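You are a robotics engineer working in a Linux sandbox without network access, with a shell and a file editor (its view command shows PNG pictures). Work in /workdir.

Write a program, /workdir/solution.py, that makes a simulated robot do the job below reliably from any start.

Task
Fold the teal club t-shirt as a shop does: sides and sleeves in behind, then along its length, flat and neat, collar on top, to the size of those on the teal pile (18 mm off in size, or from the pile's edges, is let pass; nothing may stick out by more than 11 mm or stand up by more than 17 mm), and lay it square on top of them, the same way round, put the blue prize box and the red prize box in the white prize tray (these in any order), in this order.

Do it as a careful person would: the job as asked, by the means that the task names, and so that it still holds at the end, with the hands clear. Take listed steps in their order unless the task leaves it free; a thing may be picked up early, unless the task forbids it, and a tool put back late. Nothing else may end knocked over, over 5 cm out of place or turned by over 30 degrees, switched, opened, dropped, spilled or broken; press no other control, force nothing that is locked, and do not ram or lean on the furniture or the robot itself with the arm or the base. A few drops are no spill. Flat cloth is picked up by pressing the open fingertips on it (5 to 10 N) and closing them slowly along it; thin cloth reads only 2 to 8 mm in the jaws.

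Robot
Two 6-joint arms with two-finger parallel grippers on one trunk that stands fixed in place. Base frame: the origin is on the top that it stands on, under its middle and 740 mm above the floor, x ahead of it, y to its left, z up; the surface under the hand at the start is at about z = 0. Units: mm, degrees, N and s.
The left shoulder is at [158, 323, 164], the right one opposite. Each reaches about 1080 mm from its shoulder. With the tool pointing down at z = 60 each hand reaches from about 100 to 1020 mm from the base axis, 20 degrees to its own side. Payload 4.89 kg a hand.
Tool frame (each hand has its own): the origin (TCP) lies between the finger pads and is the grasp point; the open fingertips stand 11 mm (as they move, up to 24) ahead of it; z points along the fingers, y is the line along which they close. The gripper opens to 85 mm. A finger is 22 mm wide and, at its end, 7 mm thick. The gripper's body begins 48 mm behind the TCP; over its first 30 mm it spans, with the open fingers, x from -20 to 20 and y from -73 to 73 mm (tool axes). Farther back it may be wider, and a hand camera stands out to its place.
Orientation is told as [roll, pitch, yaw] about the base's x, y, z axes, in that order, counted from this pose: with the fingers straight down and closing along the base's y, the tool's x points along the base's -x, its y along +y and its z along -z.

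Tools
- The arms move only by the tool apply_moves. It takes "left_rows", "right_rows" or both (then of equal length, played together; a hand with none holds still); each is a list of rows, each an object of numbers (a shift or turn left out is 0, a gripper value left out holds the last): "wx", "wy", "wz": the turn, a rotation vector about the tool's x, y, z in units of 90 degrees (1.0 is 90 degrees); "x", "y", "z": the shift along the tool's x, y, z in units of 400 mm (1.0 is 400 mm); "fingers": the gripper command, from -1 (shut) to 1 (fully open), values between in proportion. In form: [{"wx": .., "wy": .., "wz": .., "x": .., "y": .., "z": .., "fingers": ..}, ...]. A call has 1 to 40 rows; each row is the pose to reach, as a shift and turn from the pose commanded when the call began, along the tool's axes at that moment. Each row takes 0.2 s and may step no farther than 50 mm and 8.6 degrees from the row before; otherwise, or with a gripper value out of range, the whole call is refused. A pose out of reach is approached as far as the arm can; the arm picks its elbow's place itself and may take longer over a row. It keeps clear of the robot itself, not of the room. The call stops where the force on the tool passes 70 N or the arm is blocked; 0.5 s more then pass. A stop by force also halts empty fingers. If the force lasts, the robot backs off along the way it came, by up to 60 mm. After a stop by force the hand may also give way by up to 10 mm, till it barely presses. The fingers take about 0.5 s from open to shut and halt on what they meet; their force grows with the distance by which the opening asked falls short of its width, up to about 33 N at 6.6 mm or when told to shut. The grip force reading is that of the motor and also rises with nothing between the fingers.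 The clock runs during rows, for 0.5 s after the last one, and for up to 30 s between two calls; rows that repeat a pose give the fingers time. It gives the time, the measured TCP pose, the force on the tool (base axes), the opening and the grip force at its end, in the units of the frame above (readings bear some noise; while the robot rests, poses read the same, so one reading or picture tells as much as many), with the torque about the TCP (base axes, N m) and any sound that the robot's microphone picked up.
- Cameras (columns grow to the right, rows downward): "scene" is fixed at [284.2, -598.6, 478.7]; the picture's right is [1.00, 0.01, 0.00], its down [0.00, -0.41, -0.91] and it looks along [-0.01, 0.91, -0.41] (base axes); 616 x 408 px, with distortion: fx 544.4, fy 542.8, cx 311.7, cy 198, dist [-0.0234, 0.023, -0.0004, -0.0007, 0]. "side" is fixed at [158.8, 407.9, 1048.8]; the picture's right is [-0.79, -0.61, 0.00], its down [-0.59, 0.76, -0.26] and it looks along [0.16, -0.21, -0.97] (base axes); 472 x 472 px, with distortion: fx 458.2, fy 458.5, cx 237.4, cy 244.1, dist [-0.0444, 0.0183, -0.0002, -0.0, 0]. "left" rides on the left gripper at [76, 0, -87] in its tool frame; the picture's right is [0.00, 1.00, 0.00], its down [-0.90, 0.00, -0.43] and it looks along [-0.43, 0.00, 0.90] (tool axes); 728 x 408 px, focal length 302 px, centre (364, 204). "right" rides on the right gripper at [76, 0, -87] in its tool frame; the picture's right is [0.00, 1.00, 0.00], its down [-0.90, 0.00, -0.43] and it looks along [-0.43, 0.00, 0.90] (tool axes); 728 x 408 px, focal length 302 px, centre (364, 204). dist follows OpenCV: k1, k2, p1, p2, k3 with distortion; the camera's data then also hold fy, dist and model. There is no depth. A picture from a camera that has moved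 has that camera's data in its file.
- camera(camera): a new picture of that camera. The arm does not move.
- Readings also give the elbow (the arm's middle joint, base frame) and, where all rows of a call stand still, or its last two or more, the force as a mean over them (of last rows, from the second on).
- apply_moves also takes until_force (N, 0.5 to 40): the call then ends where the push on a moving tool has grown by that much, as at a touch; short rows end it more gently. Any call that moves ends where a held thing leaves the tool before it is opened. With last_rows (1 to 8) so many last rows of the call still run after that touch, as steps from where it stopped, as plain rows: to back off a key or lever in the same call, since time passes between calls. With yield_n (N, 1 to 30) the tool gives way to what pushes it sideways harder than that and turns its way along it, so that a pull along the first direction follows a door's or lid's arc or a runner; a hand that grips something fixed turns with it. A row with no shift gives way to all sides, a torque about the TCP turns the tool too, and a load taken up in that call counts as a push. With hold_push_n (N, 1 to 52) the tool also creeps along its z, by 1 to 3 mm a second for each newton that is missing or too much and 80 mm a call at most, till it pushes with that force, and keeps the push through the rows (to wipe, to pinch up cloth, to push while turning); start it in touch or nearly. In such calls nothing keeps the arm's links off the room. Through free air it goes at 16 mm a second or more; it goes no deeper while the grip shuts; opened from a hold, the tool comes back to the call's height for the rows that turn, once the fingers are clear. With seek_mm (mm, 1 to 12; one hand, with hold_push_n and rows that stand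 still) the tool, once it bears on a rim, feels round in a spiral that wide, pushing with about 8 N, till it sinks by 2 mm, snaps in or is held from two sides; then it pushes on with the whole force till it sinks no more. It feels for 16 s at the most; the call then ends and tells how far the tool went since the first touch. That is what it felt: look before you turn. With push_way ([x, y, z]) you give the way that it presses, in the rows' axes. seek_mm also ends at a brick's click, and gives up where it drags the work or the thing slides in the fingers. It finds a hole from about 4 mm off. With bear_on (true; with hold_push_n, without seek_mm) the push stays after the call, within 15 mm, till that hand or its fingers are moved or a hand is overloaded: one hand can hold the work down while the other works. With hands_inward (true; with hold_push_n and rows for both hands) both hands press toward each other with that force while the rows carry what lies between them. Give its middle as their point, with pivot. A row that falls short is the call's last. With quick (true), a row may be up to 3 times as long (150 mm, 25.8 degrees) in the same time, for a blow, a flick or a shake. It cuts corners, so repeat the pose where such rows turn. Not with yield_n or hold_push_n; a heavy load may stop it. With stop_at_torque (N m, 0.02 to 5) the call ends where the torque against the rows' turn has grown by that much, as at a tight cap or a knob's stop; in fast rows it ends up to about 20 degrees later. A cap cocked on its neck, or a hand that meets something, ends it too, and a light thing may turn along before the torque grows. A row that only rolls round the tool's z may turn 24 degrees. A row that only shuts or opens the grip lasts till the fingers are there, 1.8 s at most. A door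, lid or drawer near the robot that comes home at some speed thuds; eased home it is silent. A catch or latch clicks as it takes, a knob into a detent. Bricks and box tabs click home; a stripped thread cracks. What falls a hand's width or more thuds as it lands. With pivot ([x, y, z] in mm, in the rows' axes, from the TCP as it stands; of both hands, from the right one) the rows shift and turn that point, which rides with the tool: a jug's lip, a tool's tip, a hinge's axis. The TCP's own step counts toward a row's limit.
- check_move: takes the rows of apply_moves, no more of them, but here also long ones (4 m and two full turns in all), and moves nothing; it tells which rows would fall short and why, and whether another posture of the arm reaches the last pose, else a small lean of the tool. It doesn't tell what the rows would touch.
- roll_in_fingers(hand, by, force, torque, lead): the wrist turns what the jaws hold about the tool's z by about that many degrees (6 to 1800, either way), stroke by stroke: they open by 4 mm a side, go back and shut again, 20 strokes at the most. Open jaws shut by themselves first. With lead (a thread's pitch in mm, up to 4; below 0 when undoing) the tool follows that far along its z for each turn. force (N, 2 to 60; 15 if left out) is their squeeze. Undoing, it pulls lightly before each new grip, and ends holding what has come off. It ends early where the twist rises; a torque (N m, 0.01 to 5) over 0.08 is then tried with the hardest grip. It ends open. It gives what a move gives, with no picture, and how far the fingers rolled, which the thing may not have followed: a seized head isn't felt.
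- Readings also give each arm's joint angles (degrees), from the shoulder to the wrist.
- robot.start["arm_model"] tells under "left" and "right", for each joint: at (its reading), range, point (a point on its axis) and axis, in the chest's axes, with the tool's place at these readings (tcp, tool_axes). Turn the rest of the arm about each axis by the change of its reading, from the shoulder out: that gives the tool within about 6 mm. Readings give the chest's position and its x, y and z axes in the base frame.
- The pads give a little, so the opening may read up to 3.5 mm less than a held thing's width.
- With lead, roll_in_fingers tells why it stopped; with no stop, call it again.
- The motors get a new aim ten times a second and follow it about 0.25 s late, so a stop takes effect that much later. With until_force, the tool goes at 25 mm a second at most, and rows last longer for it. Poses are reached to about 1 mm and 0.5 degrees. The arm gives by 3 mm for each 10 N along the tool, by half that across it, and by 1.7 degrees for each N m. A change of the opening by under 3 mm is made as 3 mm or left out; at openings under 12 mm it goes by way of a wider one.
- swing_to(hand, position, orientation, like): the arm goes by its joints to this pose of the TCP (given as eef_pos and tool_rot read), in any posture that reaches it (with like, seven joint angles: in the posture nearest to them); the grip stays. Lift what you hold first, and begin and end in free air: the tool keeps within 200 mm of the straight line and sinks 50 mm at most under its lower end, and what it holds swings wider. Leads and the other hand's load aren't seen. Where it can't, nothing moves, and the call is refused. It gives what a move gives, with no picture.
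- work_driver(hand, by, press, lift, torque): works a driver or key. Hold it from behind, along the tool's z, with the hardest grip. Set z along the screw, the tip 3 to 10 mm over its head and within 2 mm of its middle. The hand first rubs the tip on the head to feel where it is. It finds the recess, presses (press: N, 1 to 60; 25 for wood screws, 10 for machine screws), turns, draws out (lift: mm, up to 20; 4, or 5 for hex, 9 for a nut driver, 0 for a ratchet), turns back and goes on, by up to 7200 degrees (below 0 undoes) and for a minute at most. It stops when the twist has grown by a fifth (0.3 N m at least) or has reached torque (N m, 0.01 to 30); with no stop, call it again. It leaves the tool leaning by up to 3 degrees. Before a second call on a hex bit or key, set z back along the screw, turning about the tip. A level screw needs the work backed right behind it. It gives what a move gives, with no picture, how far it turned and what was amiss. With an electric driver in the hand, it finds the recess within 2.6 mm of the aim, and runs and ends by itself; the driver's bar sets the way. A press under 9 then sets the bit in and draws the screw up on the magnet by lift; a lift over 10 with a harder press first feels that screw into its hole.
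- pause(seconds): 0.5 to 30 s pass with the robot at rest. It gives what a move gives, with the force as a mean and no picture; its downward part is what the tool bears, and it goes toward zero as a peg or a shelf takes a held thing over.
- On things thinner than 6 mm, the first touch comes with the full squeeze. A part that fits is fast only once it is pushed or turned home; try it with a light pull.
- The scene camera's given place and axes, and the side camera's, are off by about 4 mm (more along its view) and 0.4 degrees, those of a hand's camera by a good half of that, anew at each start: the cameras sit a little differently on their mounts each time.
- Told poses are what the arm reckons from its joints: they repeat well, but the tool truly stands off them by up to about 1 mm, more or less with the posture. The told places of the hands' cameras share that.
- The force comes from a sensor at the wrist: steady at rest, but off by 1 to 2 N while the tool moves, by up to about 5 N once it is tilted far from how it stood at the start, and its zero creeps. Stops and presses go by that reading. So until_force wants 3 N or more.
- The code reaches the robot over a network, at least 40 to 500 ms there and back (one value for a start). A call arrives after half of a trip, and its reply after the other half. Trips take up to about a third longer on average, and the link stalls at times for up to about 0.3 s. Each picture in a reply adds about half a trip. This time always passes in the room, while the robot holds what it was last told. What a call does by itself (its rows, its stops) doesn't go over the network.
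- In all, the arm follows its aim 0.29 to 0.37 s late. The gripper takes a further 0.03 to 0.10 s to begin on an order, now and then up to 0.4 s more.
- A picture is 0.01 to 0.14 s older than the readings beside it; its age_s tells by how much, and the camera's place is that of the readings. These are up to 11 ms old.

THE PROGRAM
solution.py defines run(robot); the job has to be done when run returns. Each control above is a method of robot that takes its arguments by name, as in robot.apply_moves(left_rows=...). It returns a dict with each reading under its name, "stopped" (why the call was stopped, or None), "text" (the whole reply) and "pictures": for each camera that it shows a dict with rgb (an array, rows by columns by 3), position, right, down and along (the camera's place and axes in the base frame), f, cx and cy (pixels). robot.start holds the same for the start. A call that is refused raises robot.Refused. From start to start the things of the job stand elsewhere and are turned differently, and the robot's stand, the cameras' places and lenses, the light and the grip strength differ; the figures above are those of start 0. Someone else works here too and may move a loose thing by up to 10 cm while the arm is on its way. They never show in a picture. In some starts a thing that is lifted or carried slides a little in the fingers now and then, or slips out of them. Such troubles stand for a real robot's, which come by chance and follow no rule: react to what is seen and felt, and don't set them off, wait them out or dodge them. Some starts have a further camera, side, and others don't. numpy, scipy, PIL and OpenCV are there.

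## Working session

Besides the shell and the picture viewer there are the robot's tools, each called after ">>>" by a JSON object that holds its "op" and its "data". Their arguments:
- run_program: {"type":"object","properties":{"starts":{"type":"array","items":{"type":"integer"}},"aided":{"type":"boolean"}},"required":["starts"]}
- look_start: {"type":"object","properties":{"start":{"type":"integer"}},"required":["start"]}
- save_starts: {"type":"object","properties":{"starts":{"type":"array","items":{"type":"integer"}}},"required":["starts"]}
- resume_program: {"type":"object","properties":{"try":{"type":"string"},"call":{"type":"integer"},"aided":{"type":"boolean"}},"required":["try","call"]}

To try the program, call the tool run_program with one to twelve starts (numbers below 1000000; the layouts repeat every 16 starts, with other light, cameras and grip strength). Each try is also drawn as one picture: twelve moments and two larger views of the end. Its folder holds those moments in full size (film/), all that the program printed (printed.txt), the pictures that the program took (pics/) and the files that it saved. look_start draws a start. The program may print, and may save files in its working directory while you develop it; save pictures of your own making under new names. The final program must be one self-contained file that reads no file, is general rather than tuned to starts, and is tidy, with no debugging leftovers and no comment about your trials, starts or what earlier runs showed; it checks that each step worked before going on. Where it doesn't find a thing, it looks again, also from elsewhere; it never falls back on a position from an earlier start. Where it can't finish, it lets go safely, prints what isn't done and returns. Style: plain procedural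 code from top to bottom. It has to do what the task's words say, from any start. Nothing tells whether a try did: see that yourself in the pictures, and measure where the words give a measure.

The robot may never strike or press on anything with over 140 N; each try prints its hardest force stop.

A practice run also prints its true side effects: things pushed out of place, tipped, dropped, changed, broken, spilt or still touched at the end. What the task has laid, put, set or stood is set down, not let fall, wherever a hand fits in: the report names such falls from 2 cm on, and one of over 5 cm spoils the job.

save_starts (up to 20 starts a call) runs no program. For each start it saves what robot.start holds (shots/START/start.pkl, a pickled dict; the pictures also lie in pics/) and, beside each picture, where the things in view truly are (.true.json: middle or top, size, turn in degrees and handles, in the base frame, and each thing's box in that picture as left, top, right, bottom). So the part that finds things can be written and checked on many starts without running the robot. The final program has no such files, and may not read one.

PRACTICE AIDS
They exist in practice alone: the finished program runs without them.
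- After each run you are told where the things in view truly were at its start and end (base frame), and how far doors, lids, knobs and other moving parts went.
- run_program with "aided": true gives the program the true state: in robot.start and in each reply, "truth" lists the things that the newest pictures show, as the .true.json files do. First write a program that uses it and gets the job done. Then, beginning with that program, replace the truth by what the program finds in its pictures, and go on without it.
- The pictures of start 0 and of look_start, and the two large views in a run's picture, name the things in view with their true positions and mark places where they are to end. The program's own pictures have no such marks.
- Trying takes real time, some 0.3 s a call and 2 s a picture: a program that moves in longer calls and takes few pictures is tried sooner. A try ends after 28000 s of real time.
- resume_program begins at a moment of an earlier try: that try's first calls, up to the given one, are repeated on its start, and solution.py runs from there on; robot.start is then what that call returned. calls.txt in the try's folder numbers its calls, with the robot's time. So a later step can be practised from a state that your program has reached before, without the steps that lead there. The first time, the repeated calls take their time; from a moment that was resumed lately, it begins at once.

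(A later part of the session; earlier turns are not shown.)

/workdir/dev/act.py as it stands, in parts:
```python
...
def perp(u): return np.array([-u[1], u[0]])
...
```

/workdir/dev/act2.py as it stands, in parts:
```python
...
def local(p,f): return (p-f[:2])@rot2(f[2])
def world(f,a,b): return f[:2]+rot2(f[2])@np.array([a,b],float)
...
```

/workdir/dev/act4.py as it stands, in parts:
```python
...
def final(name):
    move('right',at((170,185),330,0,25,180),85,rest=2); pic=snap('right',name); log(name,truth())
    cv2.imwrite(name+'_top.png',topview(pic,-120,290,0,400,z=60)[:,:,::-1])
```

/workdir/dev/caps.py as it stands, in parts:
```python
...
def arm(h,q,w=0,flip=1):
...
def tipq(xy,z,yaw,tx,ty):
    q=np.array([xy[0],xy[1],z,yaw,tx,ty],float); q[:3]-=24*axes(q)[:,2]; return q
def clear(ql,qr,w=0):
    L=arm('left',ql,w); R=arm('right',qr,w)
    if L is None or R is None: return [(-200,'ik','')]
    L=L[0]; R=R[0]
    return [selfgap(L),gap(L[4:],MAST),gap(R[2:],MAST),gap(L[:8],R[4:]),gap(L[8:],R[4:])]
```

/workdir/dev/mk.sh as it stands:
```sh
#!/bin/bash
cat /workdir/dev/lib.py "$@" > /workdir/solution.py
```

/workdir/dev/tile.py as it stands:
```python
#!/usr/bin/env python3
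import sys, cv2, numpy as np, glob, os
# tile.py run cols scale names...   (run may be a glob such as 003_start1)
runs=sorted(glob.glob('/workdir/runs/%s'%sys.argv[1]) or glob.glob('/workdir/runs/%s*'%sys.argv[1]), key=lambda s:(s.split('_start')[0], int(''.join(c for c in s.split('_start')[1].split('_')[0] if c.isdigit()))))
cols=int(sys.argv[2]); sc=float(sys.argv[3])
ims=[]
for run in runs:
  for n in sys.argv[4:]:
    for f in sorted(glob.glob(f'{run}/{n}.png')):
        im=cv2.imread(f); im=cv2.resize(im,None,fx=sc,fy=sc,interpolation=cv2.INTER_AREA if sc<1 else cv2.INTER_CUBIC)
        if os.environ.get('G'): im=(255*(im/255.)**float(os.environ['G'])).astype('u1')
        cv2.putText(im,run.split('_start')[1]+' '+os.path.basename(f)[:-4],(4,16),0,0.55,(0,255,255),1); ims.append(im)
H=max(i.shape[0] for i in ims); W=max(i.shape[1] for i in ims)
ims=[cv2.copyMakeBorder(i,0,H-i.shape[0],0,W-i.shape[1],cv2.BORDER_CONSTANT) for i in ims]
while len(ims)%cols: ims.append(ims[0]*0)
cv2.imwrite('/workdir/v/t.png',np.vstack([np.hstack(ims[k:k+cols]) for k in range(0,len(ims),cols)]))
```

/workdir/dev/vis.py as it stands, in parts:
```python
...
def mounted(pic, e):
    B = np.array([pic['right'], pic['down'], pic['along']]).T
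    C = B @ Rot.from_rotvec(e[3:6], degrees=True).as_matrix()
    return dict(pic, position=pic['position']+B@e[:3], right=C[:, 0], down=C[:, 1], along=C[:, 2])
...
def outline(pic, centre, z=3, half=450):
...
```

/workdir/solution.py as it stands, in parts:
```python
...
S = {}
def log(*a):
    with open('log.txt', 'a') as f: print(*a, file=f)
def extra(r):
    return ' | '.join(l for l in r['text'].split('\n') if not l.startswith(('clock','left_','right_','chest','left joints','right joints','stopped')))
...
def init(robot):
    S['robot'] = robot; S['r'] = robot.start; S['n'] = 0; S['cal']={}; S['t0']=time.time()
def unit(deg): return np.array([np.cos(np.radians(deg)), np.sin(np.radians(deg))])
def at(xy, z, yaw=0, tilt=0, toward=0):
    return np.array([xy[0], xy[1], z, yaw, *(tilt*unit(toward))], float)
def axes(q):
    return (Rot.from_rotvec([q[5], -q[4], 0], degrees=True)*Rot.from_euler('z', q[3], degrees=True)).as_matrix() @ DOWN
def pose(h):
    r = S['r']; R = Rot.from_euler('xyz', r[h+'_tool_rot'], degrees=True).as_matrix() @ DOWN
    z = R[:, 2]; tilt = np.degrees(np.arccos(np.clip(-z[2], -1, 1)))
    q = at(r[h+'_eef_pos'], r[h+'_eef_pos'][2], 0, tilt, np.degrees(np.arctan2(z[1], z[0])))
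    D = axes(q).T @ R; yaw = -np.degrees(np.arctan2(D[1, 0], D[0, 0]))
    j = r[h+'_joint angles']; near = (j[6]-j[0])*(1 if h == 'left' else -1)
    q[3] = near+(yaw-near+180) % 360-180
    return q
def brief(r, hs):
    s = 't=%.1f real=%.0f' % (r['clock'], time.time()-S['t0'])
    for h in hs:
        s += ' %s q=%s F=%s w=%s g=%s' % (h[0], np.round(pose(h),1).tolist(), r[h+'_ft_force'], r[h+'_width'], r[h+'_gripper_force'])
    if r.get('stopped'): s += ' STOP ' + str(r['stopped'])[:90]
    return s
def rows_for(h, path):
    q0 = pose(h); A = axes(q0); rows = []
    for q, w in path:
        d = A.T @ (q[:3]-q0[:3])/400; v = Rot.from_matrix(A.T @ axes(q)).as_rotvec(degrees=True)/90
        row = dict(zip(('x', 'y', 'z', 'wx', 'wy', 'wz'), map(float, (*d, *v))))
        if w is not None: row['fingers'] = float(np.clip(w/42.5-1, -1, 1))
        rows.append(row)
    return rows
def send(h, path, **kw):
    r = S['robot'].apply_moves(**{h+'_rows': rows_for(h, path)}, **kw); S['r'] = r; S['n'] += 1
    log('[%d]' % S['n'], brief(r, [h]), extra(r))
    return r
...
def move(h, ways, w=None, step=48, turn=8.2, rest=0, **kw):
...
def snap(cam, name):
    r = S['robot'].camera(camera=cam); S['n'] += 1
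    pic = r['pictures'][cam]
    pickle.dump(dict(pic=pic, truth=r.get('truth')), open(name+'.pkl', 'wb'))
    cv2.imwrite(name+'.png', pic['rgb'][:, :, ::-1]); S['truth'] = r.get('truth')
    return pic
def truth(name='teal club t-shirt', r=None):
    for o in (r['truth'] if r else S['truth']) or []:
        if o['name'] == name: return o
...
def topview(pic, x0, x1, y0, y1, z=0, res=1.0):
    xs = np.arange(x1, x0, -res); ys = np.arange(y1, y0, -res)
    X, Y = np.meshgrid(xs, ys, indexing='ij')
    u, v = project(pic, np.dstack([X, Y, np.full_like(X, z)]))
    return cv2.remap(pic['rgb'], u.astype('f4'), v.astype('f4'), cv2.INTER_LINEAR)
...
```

```bash
cd /workdir/dev; cat > g2c.py <<'EOF'
exec(open('caps.py').read())
from scipy.optimize import minimize
for pile in ((32,177),(82,218),(50,218),(84,177)):
  print(pile)
  for a,z in ((10,180),(-40,130),(-75,90),(-100,55),(-120,65),(-120,110),(-100,200)):
    def qs(x): return tipq((pile[0]+a,pile[1]+58),z,-90,x[0],x[1]),tipq((pile[0]+a,pile[1]-58),z,90,x[2],x[3])
    def cost(x): return -min(45,min(clear(*qs(x),20))[0])+np.sum(np.square(x))/300
    best=min((minimize(cost,x0,method='Nelder-Mead',options=dict(maxfev=200,initial_simplex=np.array([x0]+[np.array(x0)+8*e for e in np.eye(4)]))) for x0 in ([20,0,-25,-5],[0,0,-10,5])),key=lambda r:r.fun)
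    print(a,z,best.x.round(0),[(round(g),p,q) for g,p,q in clear(*qs(best.x),20)],[round(x) for x in arm('left',qs(best.x)[0])[1:]])
EOF
python3 g2c.py; grep -E "^(BASE|PILE|l5)" /workdir/runs/017_start7/log.txt; grep -E "^\[(7[5-9]|80)\]" /workdir/runs/017_start7/log.txt | cut -c1-150; sed -n 75,82p /workdir/runs/017_start7/calls.txt | cut -c1-150; python3 -c "
import pickle
for k in range(16):
    s=pickle.load(open('/workdir/shots/%d/start.pkl'%k,'rb')); print(k,{n:p['position'].round().tolist() for n,p in s['pictures'].items() if n in('scene','side')})"
```

```text
(32, 177)
10 180 [ 1. -1. -5.  4.] [(49, 'f1', 'sh'), (193, 'grip', 'mast'), (46, 'w1', 'mast'), (45, 'w3', 'w3'), (48, 'grip', 'grip')] [-49, 280]
-40 130 [  7.   2. -23.  -2.] [(45, 'cam', 'sh'), (164, 'w3', 'mast'), (45, 'cam', 'mast'), (50, 'w3', 'w3'), (45, 'grip', 'grip')] [-80, 242]
-75 90 [ 17.  -6. -26. -16.] [(45, 'cam', 'sh'), (188, 'f2', 'mb'), (45, 'cam', 'mast'), (46, 'w1', 'w3'), (45, 'kn', 'grip')] [-105, 203]
-100 55 [ 15.  -9. -39. -20.] [(50, 'cam', 'sh'), (186, 'f2', 'mb'), (46, 'cam', 'mast'), (54, 'w1', 'w3'), (51, 'kn', 'grip')] [-110, 174]
-120 65 [ 28.  -8. -37. -22.] [(76, 'grip', 'fore'), (195, 'f2', 'mb'), (45, 'cam', 'mast'), (45, 'w1', 'w2'), (57, 'kn', 'grip')] [-126, 236]
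-120 110 [  8. -10. -37. -21.] [(57, 'cam', 'sh'), (200, 'f1', 'brk'), (45, 'cam', 'mast'), (46, 'w1', 'w3'), (45, 'kn', 'grip')] [-108, 215]
-100 200 [  7. -14. -23. -17.] [(84, 'cam', 'sh'), (203, 'grip', 'mast'), (45, 'cam', 'mast'), (51, 'w3', 'w3'), (45, 'grip', 'grip')] [-101, 274]
(82, 218)
10 180 [13.  4. -2.  7.] [(45, 'f1', 'sh'), (215, 'w3', 'mast'), (82, 'w1', 'mast'), (45, 'w3', 'w3'), (46, 'grip', 'grip')] [-46, 264]
-40 130 [ 12.  15. -10.  16.] [(45, 'cam', 'sh'), (151, 'w3', 'mast'), (46, 'w1', 'mast'), (45, 'w3', 'grip'), (45, 'grip', 'grip')] [-72, 249]
-75 90 [ 24.  18. -18.  10.] [(45, 'cam', 'sh'), (132, 'w3', 'mast'), (45, 'w1', 'mast'), (53, 'w3', 'kn'), (45, 'grip', 'kn')] [-96, 244]
-100 55 [ 28.  13. -23.   2.] [(46, 'cam', 'sh'), (172, 'w3', 'mast'), (45, 'cam', 'mast'), (47, 'w1', 'w3'), (51, 'grip', 'kn')] [-107, 224]
-120 65 [ 27.   4. -22.  -2.] [(45, 'cam', 'sh'), (211, 'grip', 'brk'), (45, 'cam', 'mast'), (45, 'w1', 'w2'), (59, 'grip', 'kn')] [-114, 216]
-120 110 [ 20.   4. -17.  -3.] [(45, 'cam', 'sh'), (199, 'w3', 'mast'), (45, 'w2', 'mast'), (48, 'w1', 'w3'), (45, 'grip', 'grip')] [-107, 241]
-100 200 [ 5. -5. -8. -2.] [(45, 'f1', 'sh'), (226, 'grip', 'mast'), (45, 'w2', 'mast'), (45, 'w3', 'w3'), (47, 'grip', 'grip')] [-73, 289]
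(50, 218)
10 180 [14.  2. -1.  5.] [(45, 'f1', 'sh'), (212, 'w3', 'mast'), (54, 'w1', 'mast'), (45, 'w3', 'w3'), (47, 'grip', 'grip')] [-59, 265]
-40 130 [ 16.  12. -14.   8.] [(45, 'cam', 'sh'), (157, 'w3', 'mast'), (45, 'w1', 'mast'), (48, 'w3', 'grip'), (45, 'grip', 'grip')] [-86, 252]
-75 90 [ 22.  11. -19.   1.] [(45, 'cam', 'sh'), (168, 'w3', 'mast'), (45, 'w1', 'mast'), (45, 'w1', 'w3'), (45, 'grip', 'kn')] [-104, 240]
-100 55 [ 26.  -2. -22.  -4.] [(45, 'cam', 'sh'), (221, 'grip', 'brk'), (45, 'w2', 'mast'), (45, 'w1', 'w2'), (63, 'kn', 'grip')] [-119, 197]
-120 65 [ 19.  -3. -25.  -5.] [(45, 'cam', 'sh'), (225, 'grip', 'brk'), (45, 'w2', 'mast'), (45, 'w1', 'w3'), (60, 'kn', 'grip')] [-117, 201]
-120 110 [ 15.  -3. -18.  -8.] [(45, 'cam', 'sh'), (228, 'w3', 'mast'), (45, 'w2', 'mast'), (45, 'w1', 'w3'), (45, 'grip', 'grip')] [-112, 230]
-100 200 [  3.  -8. -12.  -5.] [(67, 'f1', 'sh'), (230, 'grip', 'mast'), (45, 'w2', 'mast'), (45, 'w3', 'w3'), (46, 'grip', 'grip')] [-85, 286]
(84, 177)
10 180 [ 1. -2. -0.  3.] [(45, 'f1', 'sh'), (216, 'grip', 'mast'), (71, 'w1', 'mast'), (45, 'w3', 'w3'), (48, 'grip', 'grip')] [-32, 279]
-40 130 [ 7.  4. -8.  7.] [(45, 'cam', 'sh'), (166, 'w3', 'mast'), (45, 'w1', 'mast'), (45, 'w3', 'w3'), (47, 'grip', 'grip')] [-63, 239]
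-75 90 [ 17.   8. -20.   0.] [(45, 'cam', 'sh'), (135, 'w3', 'mast'), (45, 'cam', 'mast'), (54, 'w3', 'grip'), (45, 'grip', 'grip')] [-88, 224]
-100 55 [ 22.   2. -25. -11.] [(47, 'cam', 'sh'), (170, 'w3', 'mast'), (45, 'cam', 'mast'), (48, 'w1', 'w3'), (45, 'kn', 'grip')] [-102, 196]
-120 65 [ 18.  -1. -30. -14.] [(45, 'cam', 'sh'), (179, 'w3', 'mast'), (45, 'cam', 'mast'), (51, 'w1', 'w3'), (45, 'kn', 'grip')] [-102, 197]
-120 110 [ 16.  -5. -24. -14.] [(45, 'cam', 'sh'), (186, 'grip', 'mast'), (45, 'cam', 'mast'), (58, 'w3', 'w3'), (45, 'kn', 'grip')] [-101, 218]
-100 200 [  3.  -6. -15.  -5.] [(77, 'cam', 'sh'), (189, 'grip', 'mast'), (45, 'cam', 'mast'), (45, 'w3', 'w3'), (46, 'grip', 'grip')] [-71, 288]
PILE {'name': 'folded club t-shirt', 'centre': [32.0, 177.0, 31.0], 'size': [215.0, 244.0, 21.0], 'yaw': -87.0, 'tilt': 0, 'foot_top_z': [21.0, 41.0]}
BASE 53 [134.14763736922671, 664.6836153763242, -0.29968087127100546] [-0.20048349613628863, 0.5838955595433403, -0.13714518655047017, -0.2547233192463876, -0.05855063807861843, -0.011790021712635565, -0.0029981357543254566]
l5 {'name': 'teal club t-shirt', 'centre': [495.0, 661.0, 13.0], 'corners': [[394.0, 561.0, 33.0], [608.0, 550.0, 3.0], [612.0, 761.0, 3.0], [393.0, 769.0, 17.0]], 'top_z': 42.0, 'own_corners': [[459.0, 646.0, 16.0], [607.0, 692.0, 30.0], [528.0, 643.0, 9.0], [543.0, 684.0, 16.0]], 'lies_open': 0.29, 'neck': [619.0, 655.0, 2.0]}
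BASE2 78 300:108/-106 360:108/-110 420:107/-114 450:105/-115 a 254..499
[75] t=134.0 real=1483 l q=[608.2, 655.3, 122.8, 89.8, 0.1, 0.2] F=[0.0, -0.2, -0.5] w=19.9 g=0.1 
[76] t=136.1 real=1486 l q=[434.3, 663.6, 249.5, 89.8, 0.1, -0.0] F=[0.8, -0.3, -0.3] w=19.9 g=0.1 
[77] t=139.8 real=1489 l q=[382.7, 659.5, 489.7, -0.1, -12.0, 0.1] F=[0.3, 0.3, 0.4] w=85.2 g=0.1 
[79] t=143.6 real=1494 l q=[389.8, 661.9, 200.2, 89.6, -0.0, -0.3] F=[0.6, -0.2, 0.0] w=50.4 g=0.1 
[80] t=145.5 real=1498 l q=[398.1, 664.8, 35.1, 89.9, 10.0, 0.1] F=[0.7, -0.5, -0.6] w=50.4 g=0.1 
75 134.0 s apply_moves
76 136.1 s apply_moves
77 139.8 s apply_moves
78 140.0 s camera
79 143.6 s apply_moves
80 145.5 s apply_moves
81 148.4 s apply_moves
82 151.4 s apply_moves
0 {'scene': [284.0, -599.0, 479.0], 'side': [159.0, 408.0, 1049.0]}
1 {'scene': [618.0, -532.0, 428.0], 'side': [240.0, -61.0, 1006.0]}
2 {'scene': [343.0, -578.0, 370.0], 'side': [196.0, 183.0, 1056.0]}
3 {'scene': [77.0, 1103.0, 440.0], 'side': [354.0, 545.0, 1050.0]}
4 {'scene': [188.0, 1092.0, 485.0], 'side': [133.0, 119.0, 1052.0]}
5 {'scene': [166.0, -571.0, 526.0], 'side': [122.0, -34.0, 1011.0]}
6 {'scene': [340.0, 1109.0, 503.0], 'side': [77.0, 71.0, 1020.0]}
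7 {'scene': [563.0, -545.0, 477.0], 'side': [-35.0, -26.0, 1365.0]}
8 {'scene': [418.0, 1074.0, 536.0], 'side': [75.0, 42.0, 1384.0]}
9 {'scene': [594.0, -542.0, 339.0], 'side': [125.0, 23.0, 1014.0]}
10 {'scene': [617.0, 1127.0, 414.0], 'side': [490.0, 164.0, 1171.0]}
11 {'scene': [252.0, 1128.0, 454.0], 'side': [27.0, 195.0, 1070.0]}
12 {'scene': [534.0, -612.0, 386.0], 'side': [102.0, 211.0, 1067.0]}
13 {'scene': [318.0, 1084.0, 474.0], 'side': [406.0, 566.0, 1002.0]}
14 {'scene': [45.0, 1101.0, 373.0], 'side': [133.0, 557.0, 1011.0]}
15 {'scene': [105.0, 1023.0, 528.0], 'side': [242.0, 227.0, 1413.0]}
```

```bash
cd /workdir/dev; cat > act5.py <<'EOF'
HANDS=('left','right')
def send2(path,**kw):
    r=S['robot'].apply_moves(**{h+'_rows':rows_for(h,[(q[i],w) for q,w in path]) for i,h in enumerate(HANDS)},**kw); S['r']=r; S['n']+=1
    log('[%d]'%S['n'],brief(r,HANDS),extra(r)); return r
def poses(): return np.array([pose(h) for h in HANDS])
def move2(ways,w=None,step=48,turn=8.2,rest=0,**kw):
    path=[]; a=poses()
    for b in ways:
        n=int(max(1,np.ceil(np.linalg.norm((b-a)[:,:3],axis=1).max()/step),np.ceil(np.linalg.norm((b-a)[:,3:],axis=1).max()/turn)))
        path+=[a+(b-a)*i/n for i in range(1,n+1)]; a=b
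    path+=[a]*rest
    while path:
        r=send2([(q,w) for q in path[:20]],**kw)
        if r['stopped'] or np.linalg.norm(poses()-path[:20][-1],axis=1).max()>8: return False
        path=path[20:]
    return True
def tipq(xy,z,yaw,lean):
    q=np.array([xy[0],xy[1],z,yaw,*lean],float); q[:3]-=24*axes(q)[:,2]; return q
def pair(xy,z,T,l,r,hb=58):
    v=perp(unit(T)); return np.array([tipq(xy-hb*v,z,T-270,l),tipq(xy+hb*v,z,T-90,r)])
def packet(p,f):
    f=f.copy(); hull=cv2.convexHull(p.astype('f4'))[:,0]
    for i in range(3):
        L=local(p,f); H=local(hull,f); a0=H[:,0].min(); k=(L[:,0]>a0+25)&(L[:,0]<a0+195)
        sides=[np.polyfit(L[m,0],L[m,1],1) for m in (k&(L[:,1]>70),k&(L[:,1]<-70))]
        m=(L[:,0]<a0+30)&(abs(L[:,1])>55)&(abs(L[:,1])<85); e=np.polyfit(L[m,1],L[m,0],1); mid=(sides[0]+sides[1])/2
        f=np.r_[world(f,e[1],mid[1]+mid[0]*e[1]),f[2]+np.degrees(np.arctan(mid[0]))]
    L=local(p,f); log('packet',f.round(1),'widths',[round(np.polyval(sides[0]-sides[1],a)) for a in (20,200)],'len %.0f'%L[:,0].max(),'skew %.1f'%np.degrees(e[0]))
    return f
def overview(name,c=None,z=3):
    c=S['c'] if c is None else c
    move('left',at((min(c[0]-20,410),c[1]),490,0,12,180),85,rest=2)
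    pic=mounted(snap('left',name),S['cal']['left']); log(name,truth())
    cv2.imwrite(name+'_top.png',topview(pic,100,760,c[1]-345,c[1]+295,z=z)[:,:,::-1]); S['pic']=pic
    return outline(pic,c,z)[0]
def slide_op(f,goal,T,force=5,yaw0=0):
    c=world(f,115,0); move('left',[at(c,120,f[2]+yaw0),at(c,34,f[2]+yaw0)],85)
    send('left',[(pose('left'),85)]*6,hold_push_n=force); a=pose('left'); b=a.copy(); b[:2]=goal; b[3]+=T-f[2]
    n=24; send('left',[(a+(b-a)*i/n,85) for i in range(1,n+1)]+[(b,85)]*2,hold_push_n=force)
    a=pose('left'); a[2]+=80; move('left',a)
    return np.r_[np.array(goal)-115*unit(T),T]
def pick2(f,w=50,ins=12,tl=5,tr=18,hb=58,force=7):
    T=f[2]; u=unit(T); v=perp(u); l=tl*u+3*v; r=tr*u-3*v; g=world(f,ins,0)
    q=pair(g,0,T,l,r,hb); q[:,2]+=(w/2+7)*np.sin(np.radians([tl,tr]))+8; up=q.copy(); up[:,2]+=70
    move('left',up[0]+[0,0,100,0,0,0],w); move('right',[at(up[1][:2]-[0,200],260,T-90,tr,T),up[1]+[0,0,100,0,0,0]],w)
    move2([up,q],w); q=poses()
    r_=send2([(q,w)]*6+[(q,0)]*2,hold_push_n=force); log('pick2',r_['left_width'],r_['right_width'])
    return l,r
def views(n):
    for cam in ('scene','side'): snap(cam,n+cam)
def carry2(f,l,r,pf,hb=58):
    T=f[2]; move2([pair(world(f,a,0),z,T,l,r,hb) for a,z in ((15,50),(35,120),(80,220),(100,300))],step=35,rest=1); views('h1')
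    TP=pf[2]+180; a=world(f,100,0); b=world(pf,210,0); ways=[]
    for s in np.linspace(0,1,7)[1:]: ways.append(pair(a+(b-a)*s,300+10*s,T+(TP-T)*min(1,s*1.3),l*(1-s)+s*np.array([0,-3]),r*(1-s)+s*np.array([0,3]),hb))
    move2(ways,step=35,rest=3); views('h2')
def lay2(pf,path,hb=58,wo=30,wipe=(18,10)):
    TP=pf[2]+180; ways=[pair(world(pf,a,0),z,TP,l,r,hb) for a,z,l,r in path]
    for i in range(0,len(ways),2):
        move2(ways[i:i+2],step=25,turn=5); snap('scene','k%d'%i)
    q=poses(); send2([(q,wo)]*3); a=q.copy(); a[:,:2]-=wipe[0]*unit(pf[2]); a[:,2]+=wipe[1]; b=a.copy(); b[:,2]+=50
    move2([a,b,pair(world(pf,-90,0),200,TP,(7,-14),(-23,-17),hb),pair(world(pf,20,0),280,TP,(0,-3),(-3,3),hb),pair(world(pf,200,0),320,TP,(0,-3),(0,3),hb)],step=40)
    move('right',at((350,0),330,0),85); move('left',[at((430,400),340,0),at((300,780),350,0)],85); snap('scene','k9'); final('end')
EOF
cat > e12.py <<'EOF'
def run(robot):
    init(robot); S['n']=78; S['c']=np.array([403,659.]); S['cal']['left']=np.array([-0.2005,0.5839,-0.1371,-0.2547,-0.0586,-0.0118,-0.003])
    pf=np.array([32,177,3.0])
    move('right',[at((450,150),200,-90,70,90),at((470,20),280,-90,60,90)])
    f=packet(overview('l5',z=10),np.array([388,663,-0.3]))
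    f=slide_op(f,(535,440),128); snap('right','r6')
    move('right',at((400,-50),300,20))
    f=packet(overview('l6',np.array([535,440.]),z=10),f); log('BASE3',S['n'],f.tolist())
    l,r=pick2(f); views('g'); snap('left','gl'); snap('right','gr')
    carry2(f,l,r,pf); log('BASE4',S['n'])
    lay2(pf,[(130,285,(0,-3),(0,3)),(95,262,(0,-2),(0,3)),(50,222,(1,-1),(-2,4)),(5,175,(3,-1),(-8,3)),(-40,125,(9,-1),(-22,-4)),(-75,85,(16,-6),(-27,-14)),(-97,58,(17,-8),(-33,-18))])
EOF
./mk.sh vis.py act.py act2.py act3.py act4.py act5.py e12.py; python3 - <<'EOF'
import os; os.chdir('/tmp')
exec(open('/workdir/solution.py').read())
for d in ('017_start7','017_start0'):
    pic=pickle.load(open('/workdir/runs/%s/l5.pkl'%d,'rb'))['pic']; p=outline(pic,np.array([403,659.]),10)[0]
    print(packet(p,np.array([388,650,-0.3])))
print(open('log.txt').read()[-300:])
EOF
```

```text
[390.36680297 667.45187789  -2.83002078]
[433.67924208 627.89770445  -2.41636087]
packet [390.4 667.5  -2.8] widths [210, 218] len 236 skew -2.9
packet [433.7 627.9  -2.4] widths [226, 209] len 229 skew -0.6
```

>>> {"op": "resume_program", "data": {"try": "017_start7", "call": 78, "aided": true}}

```text
start 7: the program ran to its end; ended at 217 s after 41 calls; force stops 0; side effects: none; picture: runs/018_start7/film.png
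truly, at the start (base frame, mm): teal club t-shirt middle [403.0, 659.0, 2.0], its own corners (two of the hem, then the upper outer ends) [[139.0, 483.0, 2.0], [148.0, 847.0, 3.0], [537.0, 930.0, 3.0], [523.0, 381.0, 3.0]], the middle of its top edge [627.0, 653.0, 2.0], 100% lying open; blue prize box middle [344.0, 56.0, 20.0], turned -62.0 degrees; prize tray top [260.0, 220.0, 4.0], turned -90.0 degrees; red prize box middle [270.0, 16.0, 20.0], turned -62.0 degrees; prize board middle [307.0, 36.0, 4.0], turned -62.0 degrees; white prize tray middle [260.0, 220.0, 18.0], turned -90.0 degrees
truly, at the end (base frame, mm): teal club t-shirt middle [532.0, 431.0, 13.0], its own corners (two of the hem, then the upper outer ends) [[562.0, 407.0, 16.0], [451.0, 512.0, 29.0], [531.0, 468.0, 10.0], [491.0, 458.0, 14.0]], the middle of its top edge [476.0, 543.0, 2.0], 29% lying open; blue prize box middle [344.0, 56.0, 20.0], turned -62.0 degrees; prize tray top [260.0, 220.0, 4.0], turned -90.0 degrees; red prize box middle [270.0, 16.0, 20.0], turned -62.0 degrees; folded club t-shirt middle [32.0, 177.0, 31.0], turned -87.0 degrees; white prize tray middle [260.0, 220.0, 18.0], turned -90.0 degrees; folded club t-shirt middle [42.0, 183.0, 10.0], turned -90.0 degrees; prize board middle [307.0, 36.0, 4.0], turned -62.0 degrees
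```

```bash
cd /workdir/runs; cat 018_start7/log.txt | cut -c1-420; cd ../dev; G=0.75 python3 tile.py 018_start7 3 0.9 l5 r6 l6 gscene gl gr h2scene k4 k6
```

```text
[79] t=142.8 real=2 r q=[470.0, 19.1, 278.6, -89.9, 0.0, 60.6] F=[0.2, 0.5, 0.0] w=85.2 g=0.2 
[80] t=144.2 real=4 l q=[382.9, 658.5, 489.8, -0.0, -12.0, 0.1] F=[0.2, 0.3, 0.1] w=85.2 g=0.0 
l5 {'name': 'teal club t-shirt', 'centre': [495.0, 661.0, 13.0], 'corners': [[394.0, 561.0, 33.0], [608.0, 550.0, 3.0], [612.0, 761.0, 3.0], [393.0, 769.0, 17.0]], 'top_z': 42.0, 'own_corners': [[459.0, 646.0, 16.0], [607.0, 692.0, 30.0], [528.0, 643.0, 9.0], [543.0, 684.0, 16.0]], 'lies_open': 0.29, 'neck': [619.0, 655.0, 2.0]}
packet [393.6 666.6  -2.8] widths [211, 219] len 236 skew -3.0
[82] t=147.9 real=11 l q=[508.5, 659.1, 34.6, -2.9, -0.1, -0.4] F=[0.4, 0.0, -0.2] w=85.2 g=0.0 
[83] t=150.0 real=27 l q=[508.5, 659.1, 24.6, -2.8, -0.0, -0.4] F=[0.2, -0.3, 1.3] w=85.2 g=0.0 
[84] t=156.1 real=86 l q=[535.1, 439.8, 20.4, 128.2, 0.1, -0.0] F=[-0.1, 1.7, 5.5] w=85.9 g=1.3 
[85] t=157.4 real=97 l q=[534.4, 440.5, 97.1, 128.0, -0.2, -0.3] F=[0.2, 0.0, -0.3] w=85.2 g=0.1 
[87] t=161.8 real=102 r q=[401.1, -50.5, 300.4, 20.2, 0.1, 0.0] F=[-0.2, 0.7, -0.3] w=85.2 g=0.1 
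[88] t=166.3 real=106 l q=[409.8, 440.5, 489.8, 0.1, -11.9, 0.1] F=[0.3, 0.2, -0.3] w=85.2 g=0.1 
l6 {'name': 'teal club t-shirt', 'centre': [532.0, 431.0, 13.0], 'corners': [[386.0, 486.0, 4.0], [486.0, 289.0, 17.0], [668.0, 392.0, 32.0], [573.0, 585.0, 3.0]], 'top_z': 42.0, 'own_corners': [[562.0, 407.0, 16.0], [451.0, 512.0, 29.0], [531.0, 468.0, 10.0], [491.0, 458.0, 14.0]], 'lies_open': 0.29, 'neck': [476.0, 543.0, 2.0]}
packet [581.9 339.8 118. ] widths [224, 217] len 244 skew -0.8
BASE3 89 [581.8753604890527, 339.80284727723256, 118.03081701735327]
[90] t=168.3 real=109 l q=[419.5, 437.0, 481.0, -7.9, -10.5, 0.1] F=[-3.3, -0.9, -1.4] w=50.4 g=0.1 STOP stopped in row 3 (left hand): the arm was blocked (hand on something outside); the command the left wrist leant on something, up to 65 N | hardest press of base, trunk or arm so far: 62 N | stops so far: 1
[91] t=171.3 real=111 r q=[526.8, 316.6, 209.9, 28.3, -6.1, 17.1] F=[1.0, -0.3, -0.1] w=49.9 g=0.0 the left wrist leant on something, up to 43 N | hardest press of base, trunk or arm so far: 62 N | stops so far: 1
[92] t=173.3 real=113 l q=[414.5, 434.2, 473.6, -12.3, -9.3, 0.4] F=[0.2, 0.5, 0.3] w=50.4 g=0.0 r q=[526.9, 316.2, 207.2, 28.4, -5.9, 17.1] F=[-0.2, -0.3, -1.2] w=49.9 g=0.1 STOP stopped in row 3 (left hand): the arm was blocked (hand on something outside); the command the left wrist leant on something, up to 57 N | hardest press of base, trunk or arm so far: 62 N | stops so far: 2
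[93] t=176.2 real=116 l q=[412.2, 434.4, 457.4, -12.3, -9.3, 0.4] F=[0.1, 0.1, 0.3] w=0.0 g=10.1 r q=[524.2, 322.8, 185.5, 28.4, -5.9, 17.1] F=[0.5, 0.4, -0.4] w=0.0 g=16.2 hardest press of base, trunk or arm so far: 62 N | stops so far: 2
pick2 0.0 0.0
[98] t=182.4 real=126 l q=[620.8, 390.5, 120.4, -151.7, -4.8, 3.1] F=[-0.3, 0.0, -0.2] w=0.0 g=10.6 r q=[520.0, 330.2, 119.0, 27.9, -5.8, 17.2] F=[0.0, 0.4, -1.2] w=0.0 g=15.9 hardest press of base, trunk or arm so far: 62 N | stops so far: 2
[99] t=184.7 real=129 l q=[592.0, 448.7, 297.0, -152.2, -5.2, 2.9] F=[0.4, -0.2, -0.1] w=0.0 g=10.7 r q=[490.2, 382.0, 277.0, 28.2, -5.7, 17.8] F=[-0.4, 0.4, -1.0] w=0.0 g=16.7 right hand out of reach, approached as far as the arm can: row 7 (row 7: joint 3 at its end (1 is at the shoulder); short by 20.0 mm and 0.0 degrees) | hardest press of base, trunk or arm so far: 62 N | stops so far: 2
[102] t=190.1 real=136 l q=[239.0, 247.4, 333.4, -87.1, 0.0, -2.9] F=[0.5, 0.0, -0.4] w=0.0 g=10.4 r q=[244.9, 129.3, 334.9, 92.7, -0.1, 3.0] F=[0.5, 0.6, 0.0] w=0.0 g=16.6 hardest press of base, trunk or arm so far: 62 N | stops so far: 2
BASE4 104
[105] t=192.9 real=141 l q=[123.8, 240.1, 285.8, -87.0, -0.1, -2.1] F=[0.5, -0.2, -0.5] w=0.0 g=10.8 r q=[129.6, 122.3, 285.7, 93.2, 0.3, 3.1] F=[-0.2, 0.0, 0.0] w=0.0 g=16.0 hardest press of base, trunk or arm so far: 62 N | stops so far: 2
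[107] t=195.3 real=144 l q=[33.2, 235.9, 199.1, -86.9, 3.2, -1.0] F=[0.7, -0.6, -0.2] w=0.0 g=10.5 r q=[43.1, 118.0, 198.5, 92.9, -8.1, 2.8] F=[0.7, -0.4, -0.6] w=0.0 g=16.1 hardest press of base, trunk or arm so far: 62 N | stops so far: 2
[109] t=198.1 real=147 l q=[-52.5, 233.1, 107.6, -87.0, 15.9, -6.2] F=[0.5, -0.8, -1.1] w=0.0 g=11.2 r q=[-29.3, 120.6, 105.8, 93.0, -26.9, -13.9] F=[0.7, 0.2, -1.3] w=0.0 g=16.2 hardest press of base, trunk or arm so far: 62 N | stops so far: 2
[111] t=199.7 real=150 l q=[-75.0, 233.7, 80.3, -87.3, 17.1, -7.7] F=[0.9, -0.9, -0.8] w=0.0 g=10.4 r q=[-49.4, 121.4, 77.5, 93.1, -33.1, -18.1] F=[0.0, 0.5, -1.4] w=0.0 g=16.4 hardest press of base, trunk or arm so far: 62 N | stops so far: 2
[113] t=201.7 real=154 l q=[-75.0, 233.7, 80.3, -87.3, 17.0, -7.8] F=[0.8, -0.9, -0.7] w=30.0 g=0.0 r q=[-48.9, 121.4, 77.4, 92.9, -33.2, -18.0] F=[0.2, 0.8, -1.6] w=30.0 g=0.1 hardest press of base, trunk or arm so far: 62 N | stops so far: 2
[114] t=205.6 real=157 l q=[228.6, 248.2, 344.4, -86.6, -0.0, -3.0] F=[0.5, -0.2, -0.5] w=30.0 g=0.1 r q=[234.6, 128.2, 343.7, 93.3, -0.1, 3.2] F=[0.0, -0.1, -0.6] w=30.0 g=0.1 hardest press of base, trunk or arm so far: 62 N | stops so far: 2
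[115] t=208.9 real=160 r q=[349.0, -0.1, 331.4, -0.2, 0.1, -0.2] F=[-0.4, 0.3, 0.6] w=84.7 g=0.1 hardest press of base, trunk or arm so far: 62 N | stops so far: 2
[116] t=213.8 real=166 l q=[301.2, 779.6, 350.1, -0.3, 0.1, -0.2] F=[0.3, -0.4, -0.3] w=85.2 g=0.0 hardest press of base, trunk or arm so far: 62 N | stops so far: 2
[118] t=216.6 real=171 r q=[170.6, 185.2, 329.9, 0.1, -24.7, -0.1] F=[0.8, 0.3, -1.2] w=84.7 g=0.0 hardest press of base, trunk or arm so far: 62 N | stops so far: 2
end {'name': 'teal club t-shirt', 'centre': [532.0, 431.0, 13.0], 'corners': [[386.0, 486.0, 4.0], [486.0, 289.0, 17.0], [668.0, 392.0, 32.0], [573.0, 585.0, 3.0]], 'top_z': 42.0, 'own_corners': [[562.0, 407.0, 16.0], [451.0, 512.0, 29.0], [531.0, 468.0, 10.0], [491.0, 458.0, 14.0]], 'lies_open': 0.29, 'neck': [476.0, 543.0, 2.0]}
```

View /workdir/v/t.png

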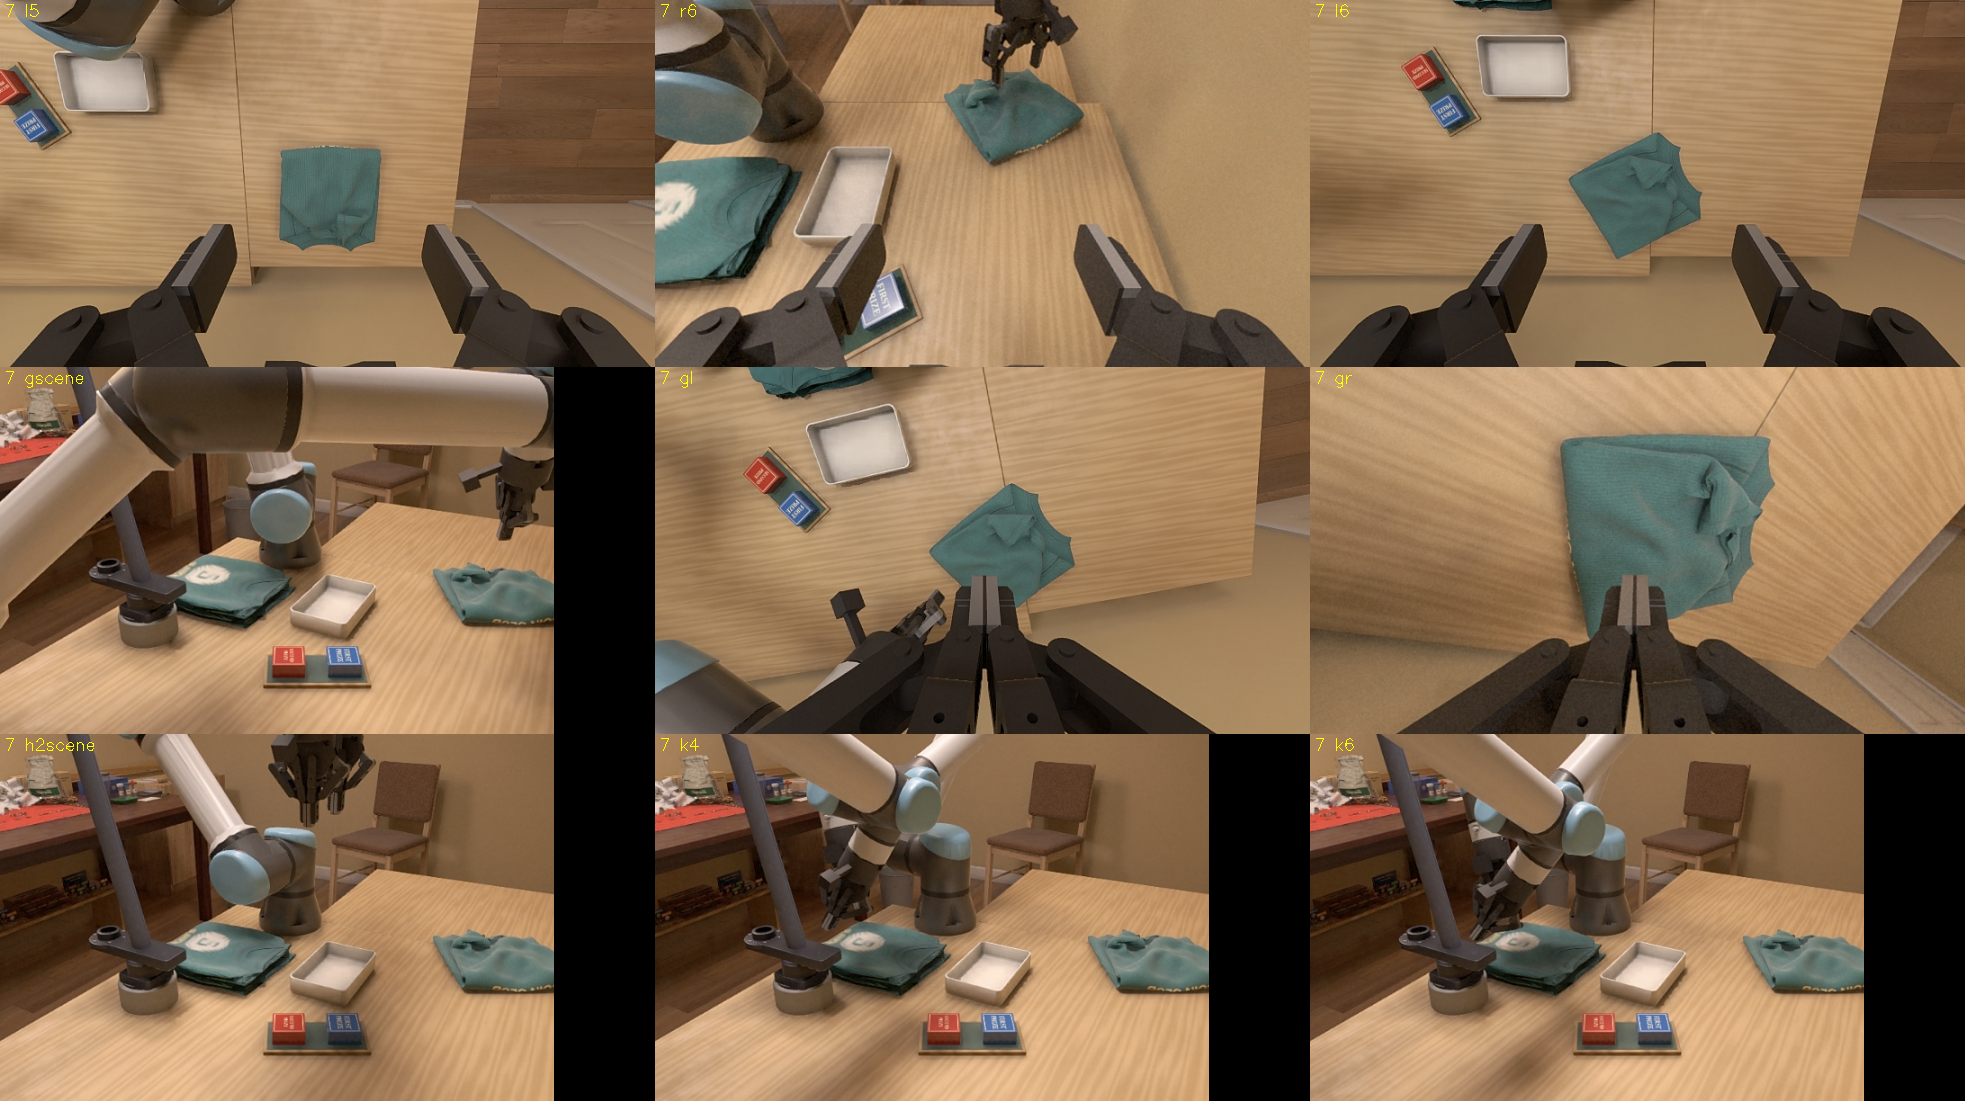

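```bash
cd /workdir/dev; python3 - <<'EOF'
s=open('act5.py').read()
s=s.replace("move('left',at((min(c[0]-20,410),c[1]),490,0,12,180),85,rest=2)","x=min(S['c'][0]-20,410); q=at((x,c[1]),490,0,12,180); move('left',([q-[0,0,150,0,0,0]] if pose('left')[0]>x+20 else [])+[q],85,rest=2)")
s=s.replace("move('left',up[0]+[0,0,100,0,0,0],w);","move('left',[pose('left')-[0,0,150,40,0,0],up[0]+[0,0,100,0,0,0]],w);")
s=s.replace("((15,50),(35,120),(80,220),(100,300))","((15,50),(30,120),(45,220),(30,300))").replace("a=world(f,100,0)","a=world(f,30,0)")
s=s.replace("    move2([up,q],w); q=poses()","    assert move2([up,q],w); q=poses()")
open('act5.py','w').write(s)
s=open('e12.py').read().replace("(535,440),128","(530,430),138").replace("[535,440.]","[530,430.]")
open('e12.py','w').write(s)
EOF
./mk.sh vis.py act.py act2.py act3.py act4.py act5.py e12.py
```

```text
(no output)
```

>>> {"op": "resume_program", "data": {"try": "017_start7", "call": 78, "aided": true}}

```text
start 7: the program ran to its end; ended at 218 s after 40 calls; force stops 0; side effects: none; picture: runs/019_start7/film.png
truly, at the start (base frame, mm): teal club t-shirt middle [403.0, 659.0, 2.0], its own corners (two of the hem, then the upper outer ends) [[139.0, 483.0, 2.0], [148.0, 847.0, 3.0], [537.0, 930.0, 3.0], [523.0, 381.0, 3.0]], the middle of its top edge [627.0, 653.0, 2.0], 100% lying open; blue prize box middle [344.0, 56.0, 20.0], turned -62.0 degrees; prize tray top [260.0, 220.0, 4.0], turned -90.0 degrees; red prize box middle [270.0, 16.0, 20.0], turned -62.0 degrees; prize board middle [307.0, 36.0, 4.0], turned -62.0 degrees; white prize tray middle [260.0, 220.0, 18.0], turned -90.0 degrees
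truly, at the end (base frame, mm): teal club t-shirt middle [18.0, 172.0, 56.0], its own corners (two of the hem, then the upper outer ends) [[104.0, 247.0, 44.0], [110.0, 110.0, 49.0], [65.0, 189.0, 57.0], [70.0, 154.0, 48.0]], the middle of its top edge [153.0, 171.0, 43.0], 31% lying open; blue prize box middle [344.0, 56.0, 20.0], turned -62.0 degrees; prize tray top [260.0, 220.0, 4.0], turned -90.0 degrees; red prize box middle [270.0, 16.0, 20.0], turned -62.0 degrees; folded club t-shirt middle [32.0, 177.0, 31.0], turned -87.0 degrees; white prize tray middle [260.0, 220.0, 18.0], turned -90.0 degrees; folded club t-shirt middle [42.0, 183.0, 10.0], turned -90.0 degrees; prize board middle [307.0, 36.0, 4.0], turned -62.0 degrees
```

```bash
cd /workdir/runs; cat 019_start7/log.txt | cut -c1-330 | tail -n +9; cd ../dev; G=0.75 python3 tile.py 019_start7 3 0.9 gl gr h1scene h2scene k0 k2 k4 k6 end
```

```text
[87] t=161.6 real=140 r q=[400.8, -50.0, 299.9, 20.3, 0.0, 0.0] F=[0.1, 0.3, -0.4] w=85.2 g=0.0 
[88] t=167.1 real=145 l q=[382.1, 430.9, 489.0, 0.0, -11.9, -0.1] F=[0.2, 0.2, -0.1] w=85.2 g=0.1 
l6 {'name': 'teal club t-shirt', 'centre': [528.0, 423.0, 12.0], 'corners': [[377.0, 459.0, 4.0], [501.0, 276.0, 16.0], [668.0, 402.0, 32.0], [549.0, 580.0, 3.0]], 'top_z': 41.0, 'own_corners': [[561.0, 403.0, 16.0], [436.0, 493.0, 28.0], [523.0, 460.0, 10.0], [484.0, 444.0, 14.0]], 'lies_open': 0.29, 'neck': [458.0, 527.0, 2.0]
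packet [589.9 338.7 125.6] widths [223, 217] len 245 skew 0.1
BASE3 89 [589.8654444727499, 338.67022527042275, 125.59595259358058]
[90] t=172.0 real=150 l q=[633.0, 380.9, 205.3, -144.4, -5.6, 2.5] F=[0.3, 0.2, -0.2] w=50.4 g=0.1 
[91] t=175.0 real=152 r q=[539.3, 307.1, 209.3, 35.6, -8.2, 16.2] F=[-0.3, -0.6, -0.7] w=49.9 g=0.1 
[92] t=176.8 real=157 l q=[632.5, 380.9, 34.7, -144.3, -5.3, 2.0] F=[0.5, 0.0, 0.4] w=50.4 g=0.5 r q=[540.2, 307.9, 41.2, 35.2, -7.8, 16.6] F=[0.1, 0.3, 0.0] w=49.9 g=0.0 
[93] t=180.6 real=188 l q=[633.0, 380.7, 32.1, -144.3, -4.9, 2.4] F=[1.6, -1.0, 8.6] w=9.1 g=18.0 r q=[538.1, 313.0, 28.8, 35.5, -7.7, 16.7] F=[0.7, 0.2, 6.9] w=8.4 g=17.7 
pick2 9.1 8.4
[98] t=185.3 real=241 l q=[622.3, 397.2, 320.3, -144.8, -5.7, 2.0] F=[-0.3, -0.2, -0.7] w=7.9 g=15.7 r q=[527.3, 323.4, 308.7, 35.2, -8.0, 16.2] F=[0.7, 0.4, -0.7] w=7.2 g=14.9 right hand out of reach, approached as far as the arm can: row 11 (row 11: joint 3 at its end (1 is at the shoulder); short by 10.0 mm and 0.0 degrees)
[101] t=190.4 real=278 l q=[239.5, 246.1, 333.1, -86.9, 0.2, -3.1] F=[0.6, -0.4, -0.7] w=7.2 g=14.6 r q=[245.1, 128.9, 333.5, 93.1, -0.1, 3.2] F=[0.3, 0.5, -0.6] w=7.2 g=15.2 
BASE4 103
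[104] t=193.2 real=302 l q=[123.6, 240.0, 286.2, -86.9, -0.1, -1.8] F=[0.7, -0.3, -0.4] w=7.2 g=14.5 r q=[129.7, 122.5, 285.8, 93.0, 0.4, 2.7] F=[-0.2, 0.2, -0.5] w=7.2 g=15.1 
[106] t=195.6 real=327 l q=[32.9, 236.1, 198.9, -87.2, 3.0, -0.9] F=[0.4, -0.6, -0.4] w=7.2 g=14.9 r q=[43.4, 118.6, 199.0, 92.8, -7.9, 3.1] F=[-0.1, 0.1, -0.5] w=7.2 g=15.2 
[108] t=198.2 real=355 l q=[-52.9, 232.6, 108.0, -86.7, 16.0, -6.1] F=[1.1, -1.1, -1.2] w=7.2 g=14.4 r q=[-29.4, 120.2, 105.7, 93.1, -27.2, -14.1] F=[1.1, 0.6, -1.8] w=7.2 g=15.1 
[110] t=199.9 real=374 l q=[-74.4, 233.3, 81.1, -87.2, 17.1, -7.9] F=[2.1, -1.0, 1.6] w=7.7 g=15.2 r q=[-49.0, 121.5, 78.2, 93.0, -32.9, -17.9] F=[1.1, 0.3, -0.4] w=7.2 g=15.2 
[112] t=201.9 real=394 l q=[-74.4, 233.3, 81.1, -87.2, 17.0, -7.9] F=[1.0, -0.9, -0.5] w=29.5 g=0.0 r q=[-49.8, 120.9, 78.1, 93.0, -33.0, -17.8] F=[-0.4, 0.8, -0.2] w=30.0 g=0.2 
[113] t=205.8 real=426 l q=[228.7, 247.9, 343.5, -86.8, -0.2, -3.2] F=[0.6, 0.1, -0.2] w=29.5 g=0.0 r q=[235.4, 129.2, 343.2, 93.2, -0.2, 2.8] F=[-0.7, 0.7, -0.9] w=30.0 g=0.1 
[114] t=209.1 real=430 r q=[349.0, -0.1, 329.7, -0.2, 0.1, 0.4] F=[-0.3, 0.3, 0.2] w=85.2 g=0.2 
[115] t=214.9 real=444 l q=[300.5, 779.7, 351.9, -0.1, 0.1, 0.1] F=[0.2, 0.0, -0.3] w=85.2 g=0.0 
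[117] t=217.7 real=451 r q=[170.8, 185.1, 329.7, -0.0, -25.1, -0.3] F=[0.4, -0.6, -1.2] w=85.2 g=0.2 
end {'name': 'teal club t-shirt', 'centre': [18.0, 172.0, 56.0], 'corners': [[-90.0, 267.0, 70.0], [-89.0, 61.0, 64.0], [142.0, 68.0, 44.0], [138.0, 286.0, 45.0]], 'top_z': 81.0, 'own_corners': [[104.0, 247.0, 44.0], [110.0, 110.0, 49.0], [65.0, 189.0, 57.0], [70.0, 154.0, 48.0]], 'lies_open': 0.31, 'neck': [153.0, 171.0, 43.0]}
```

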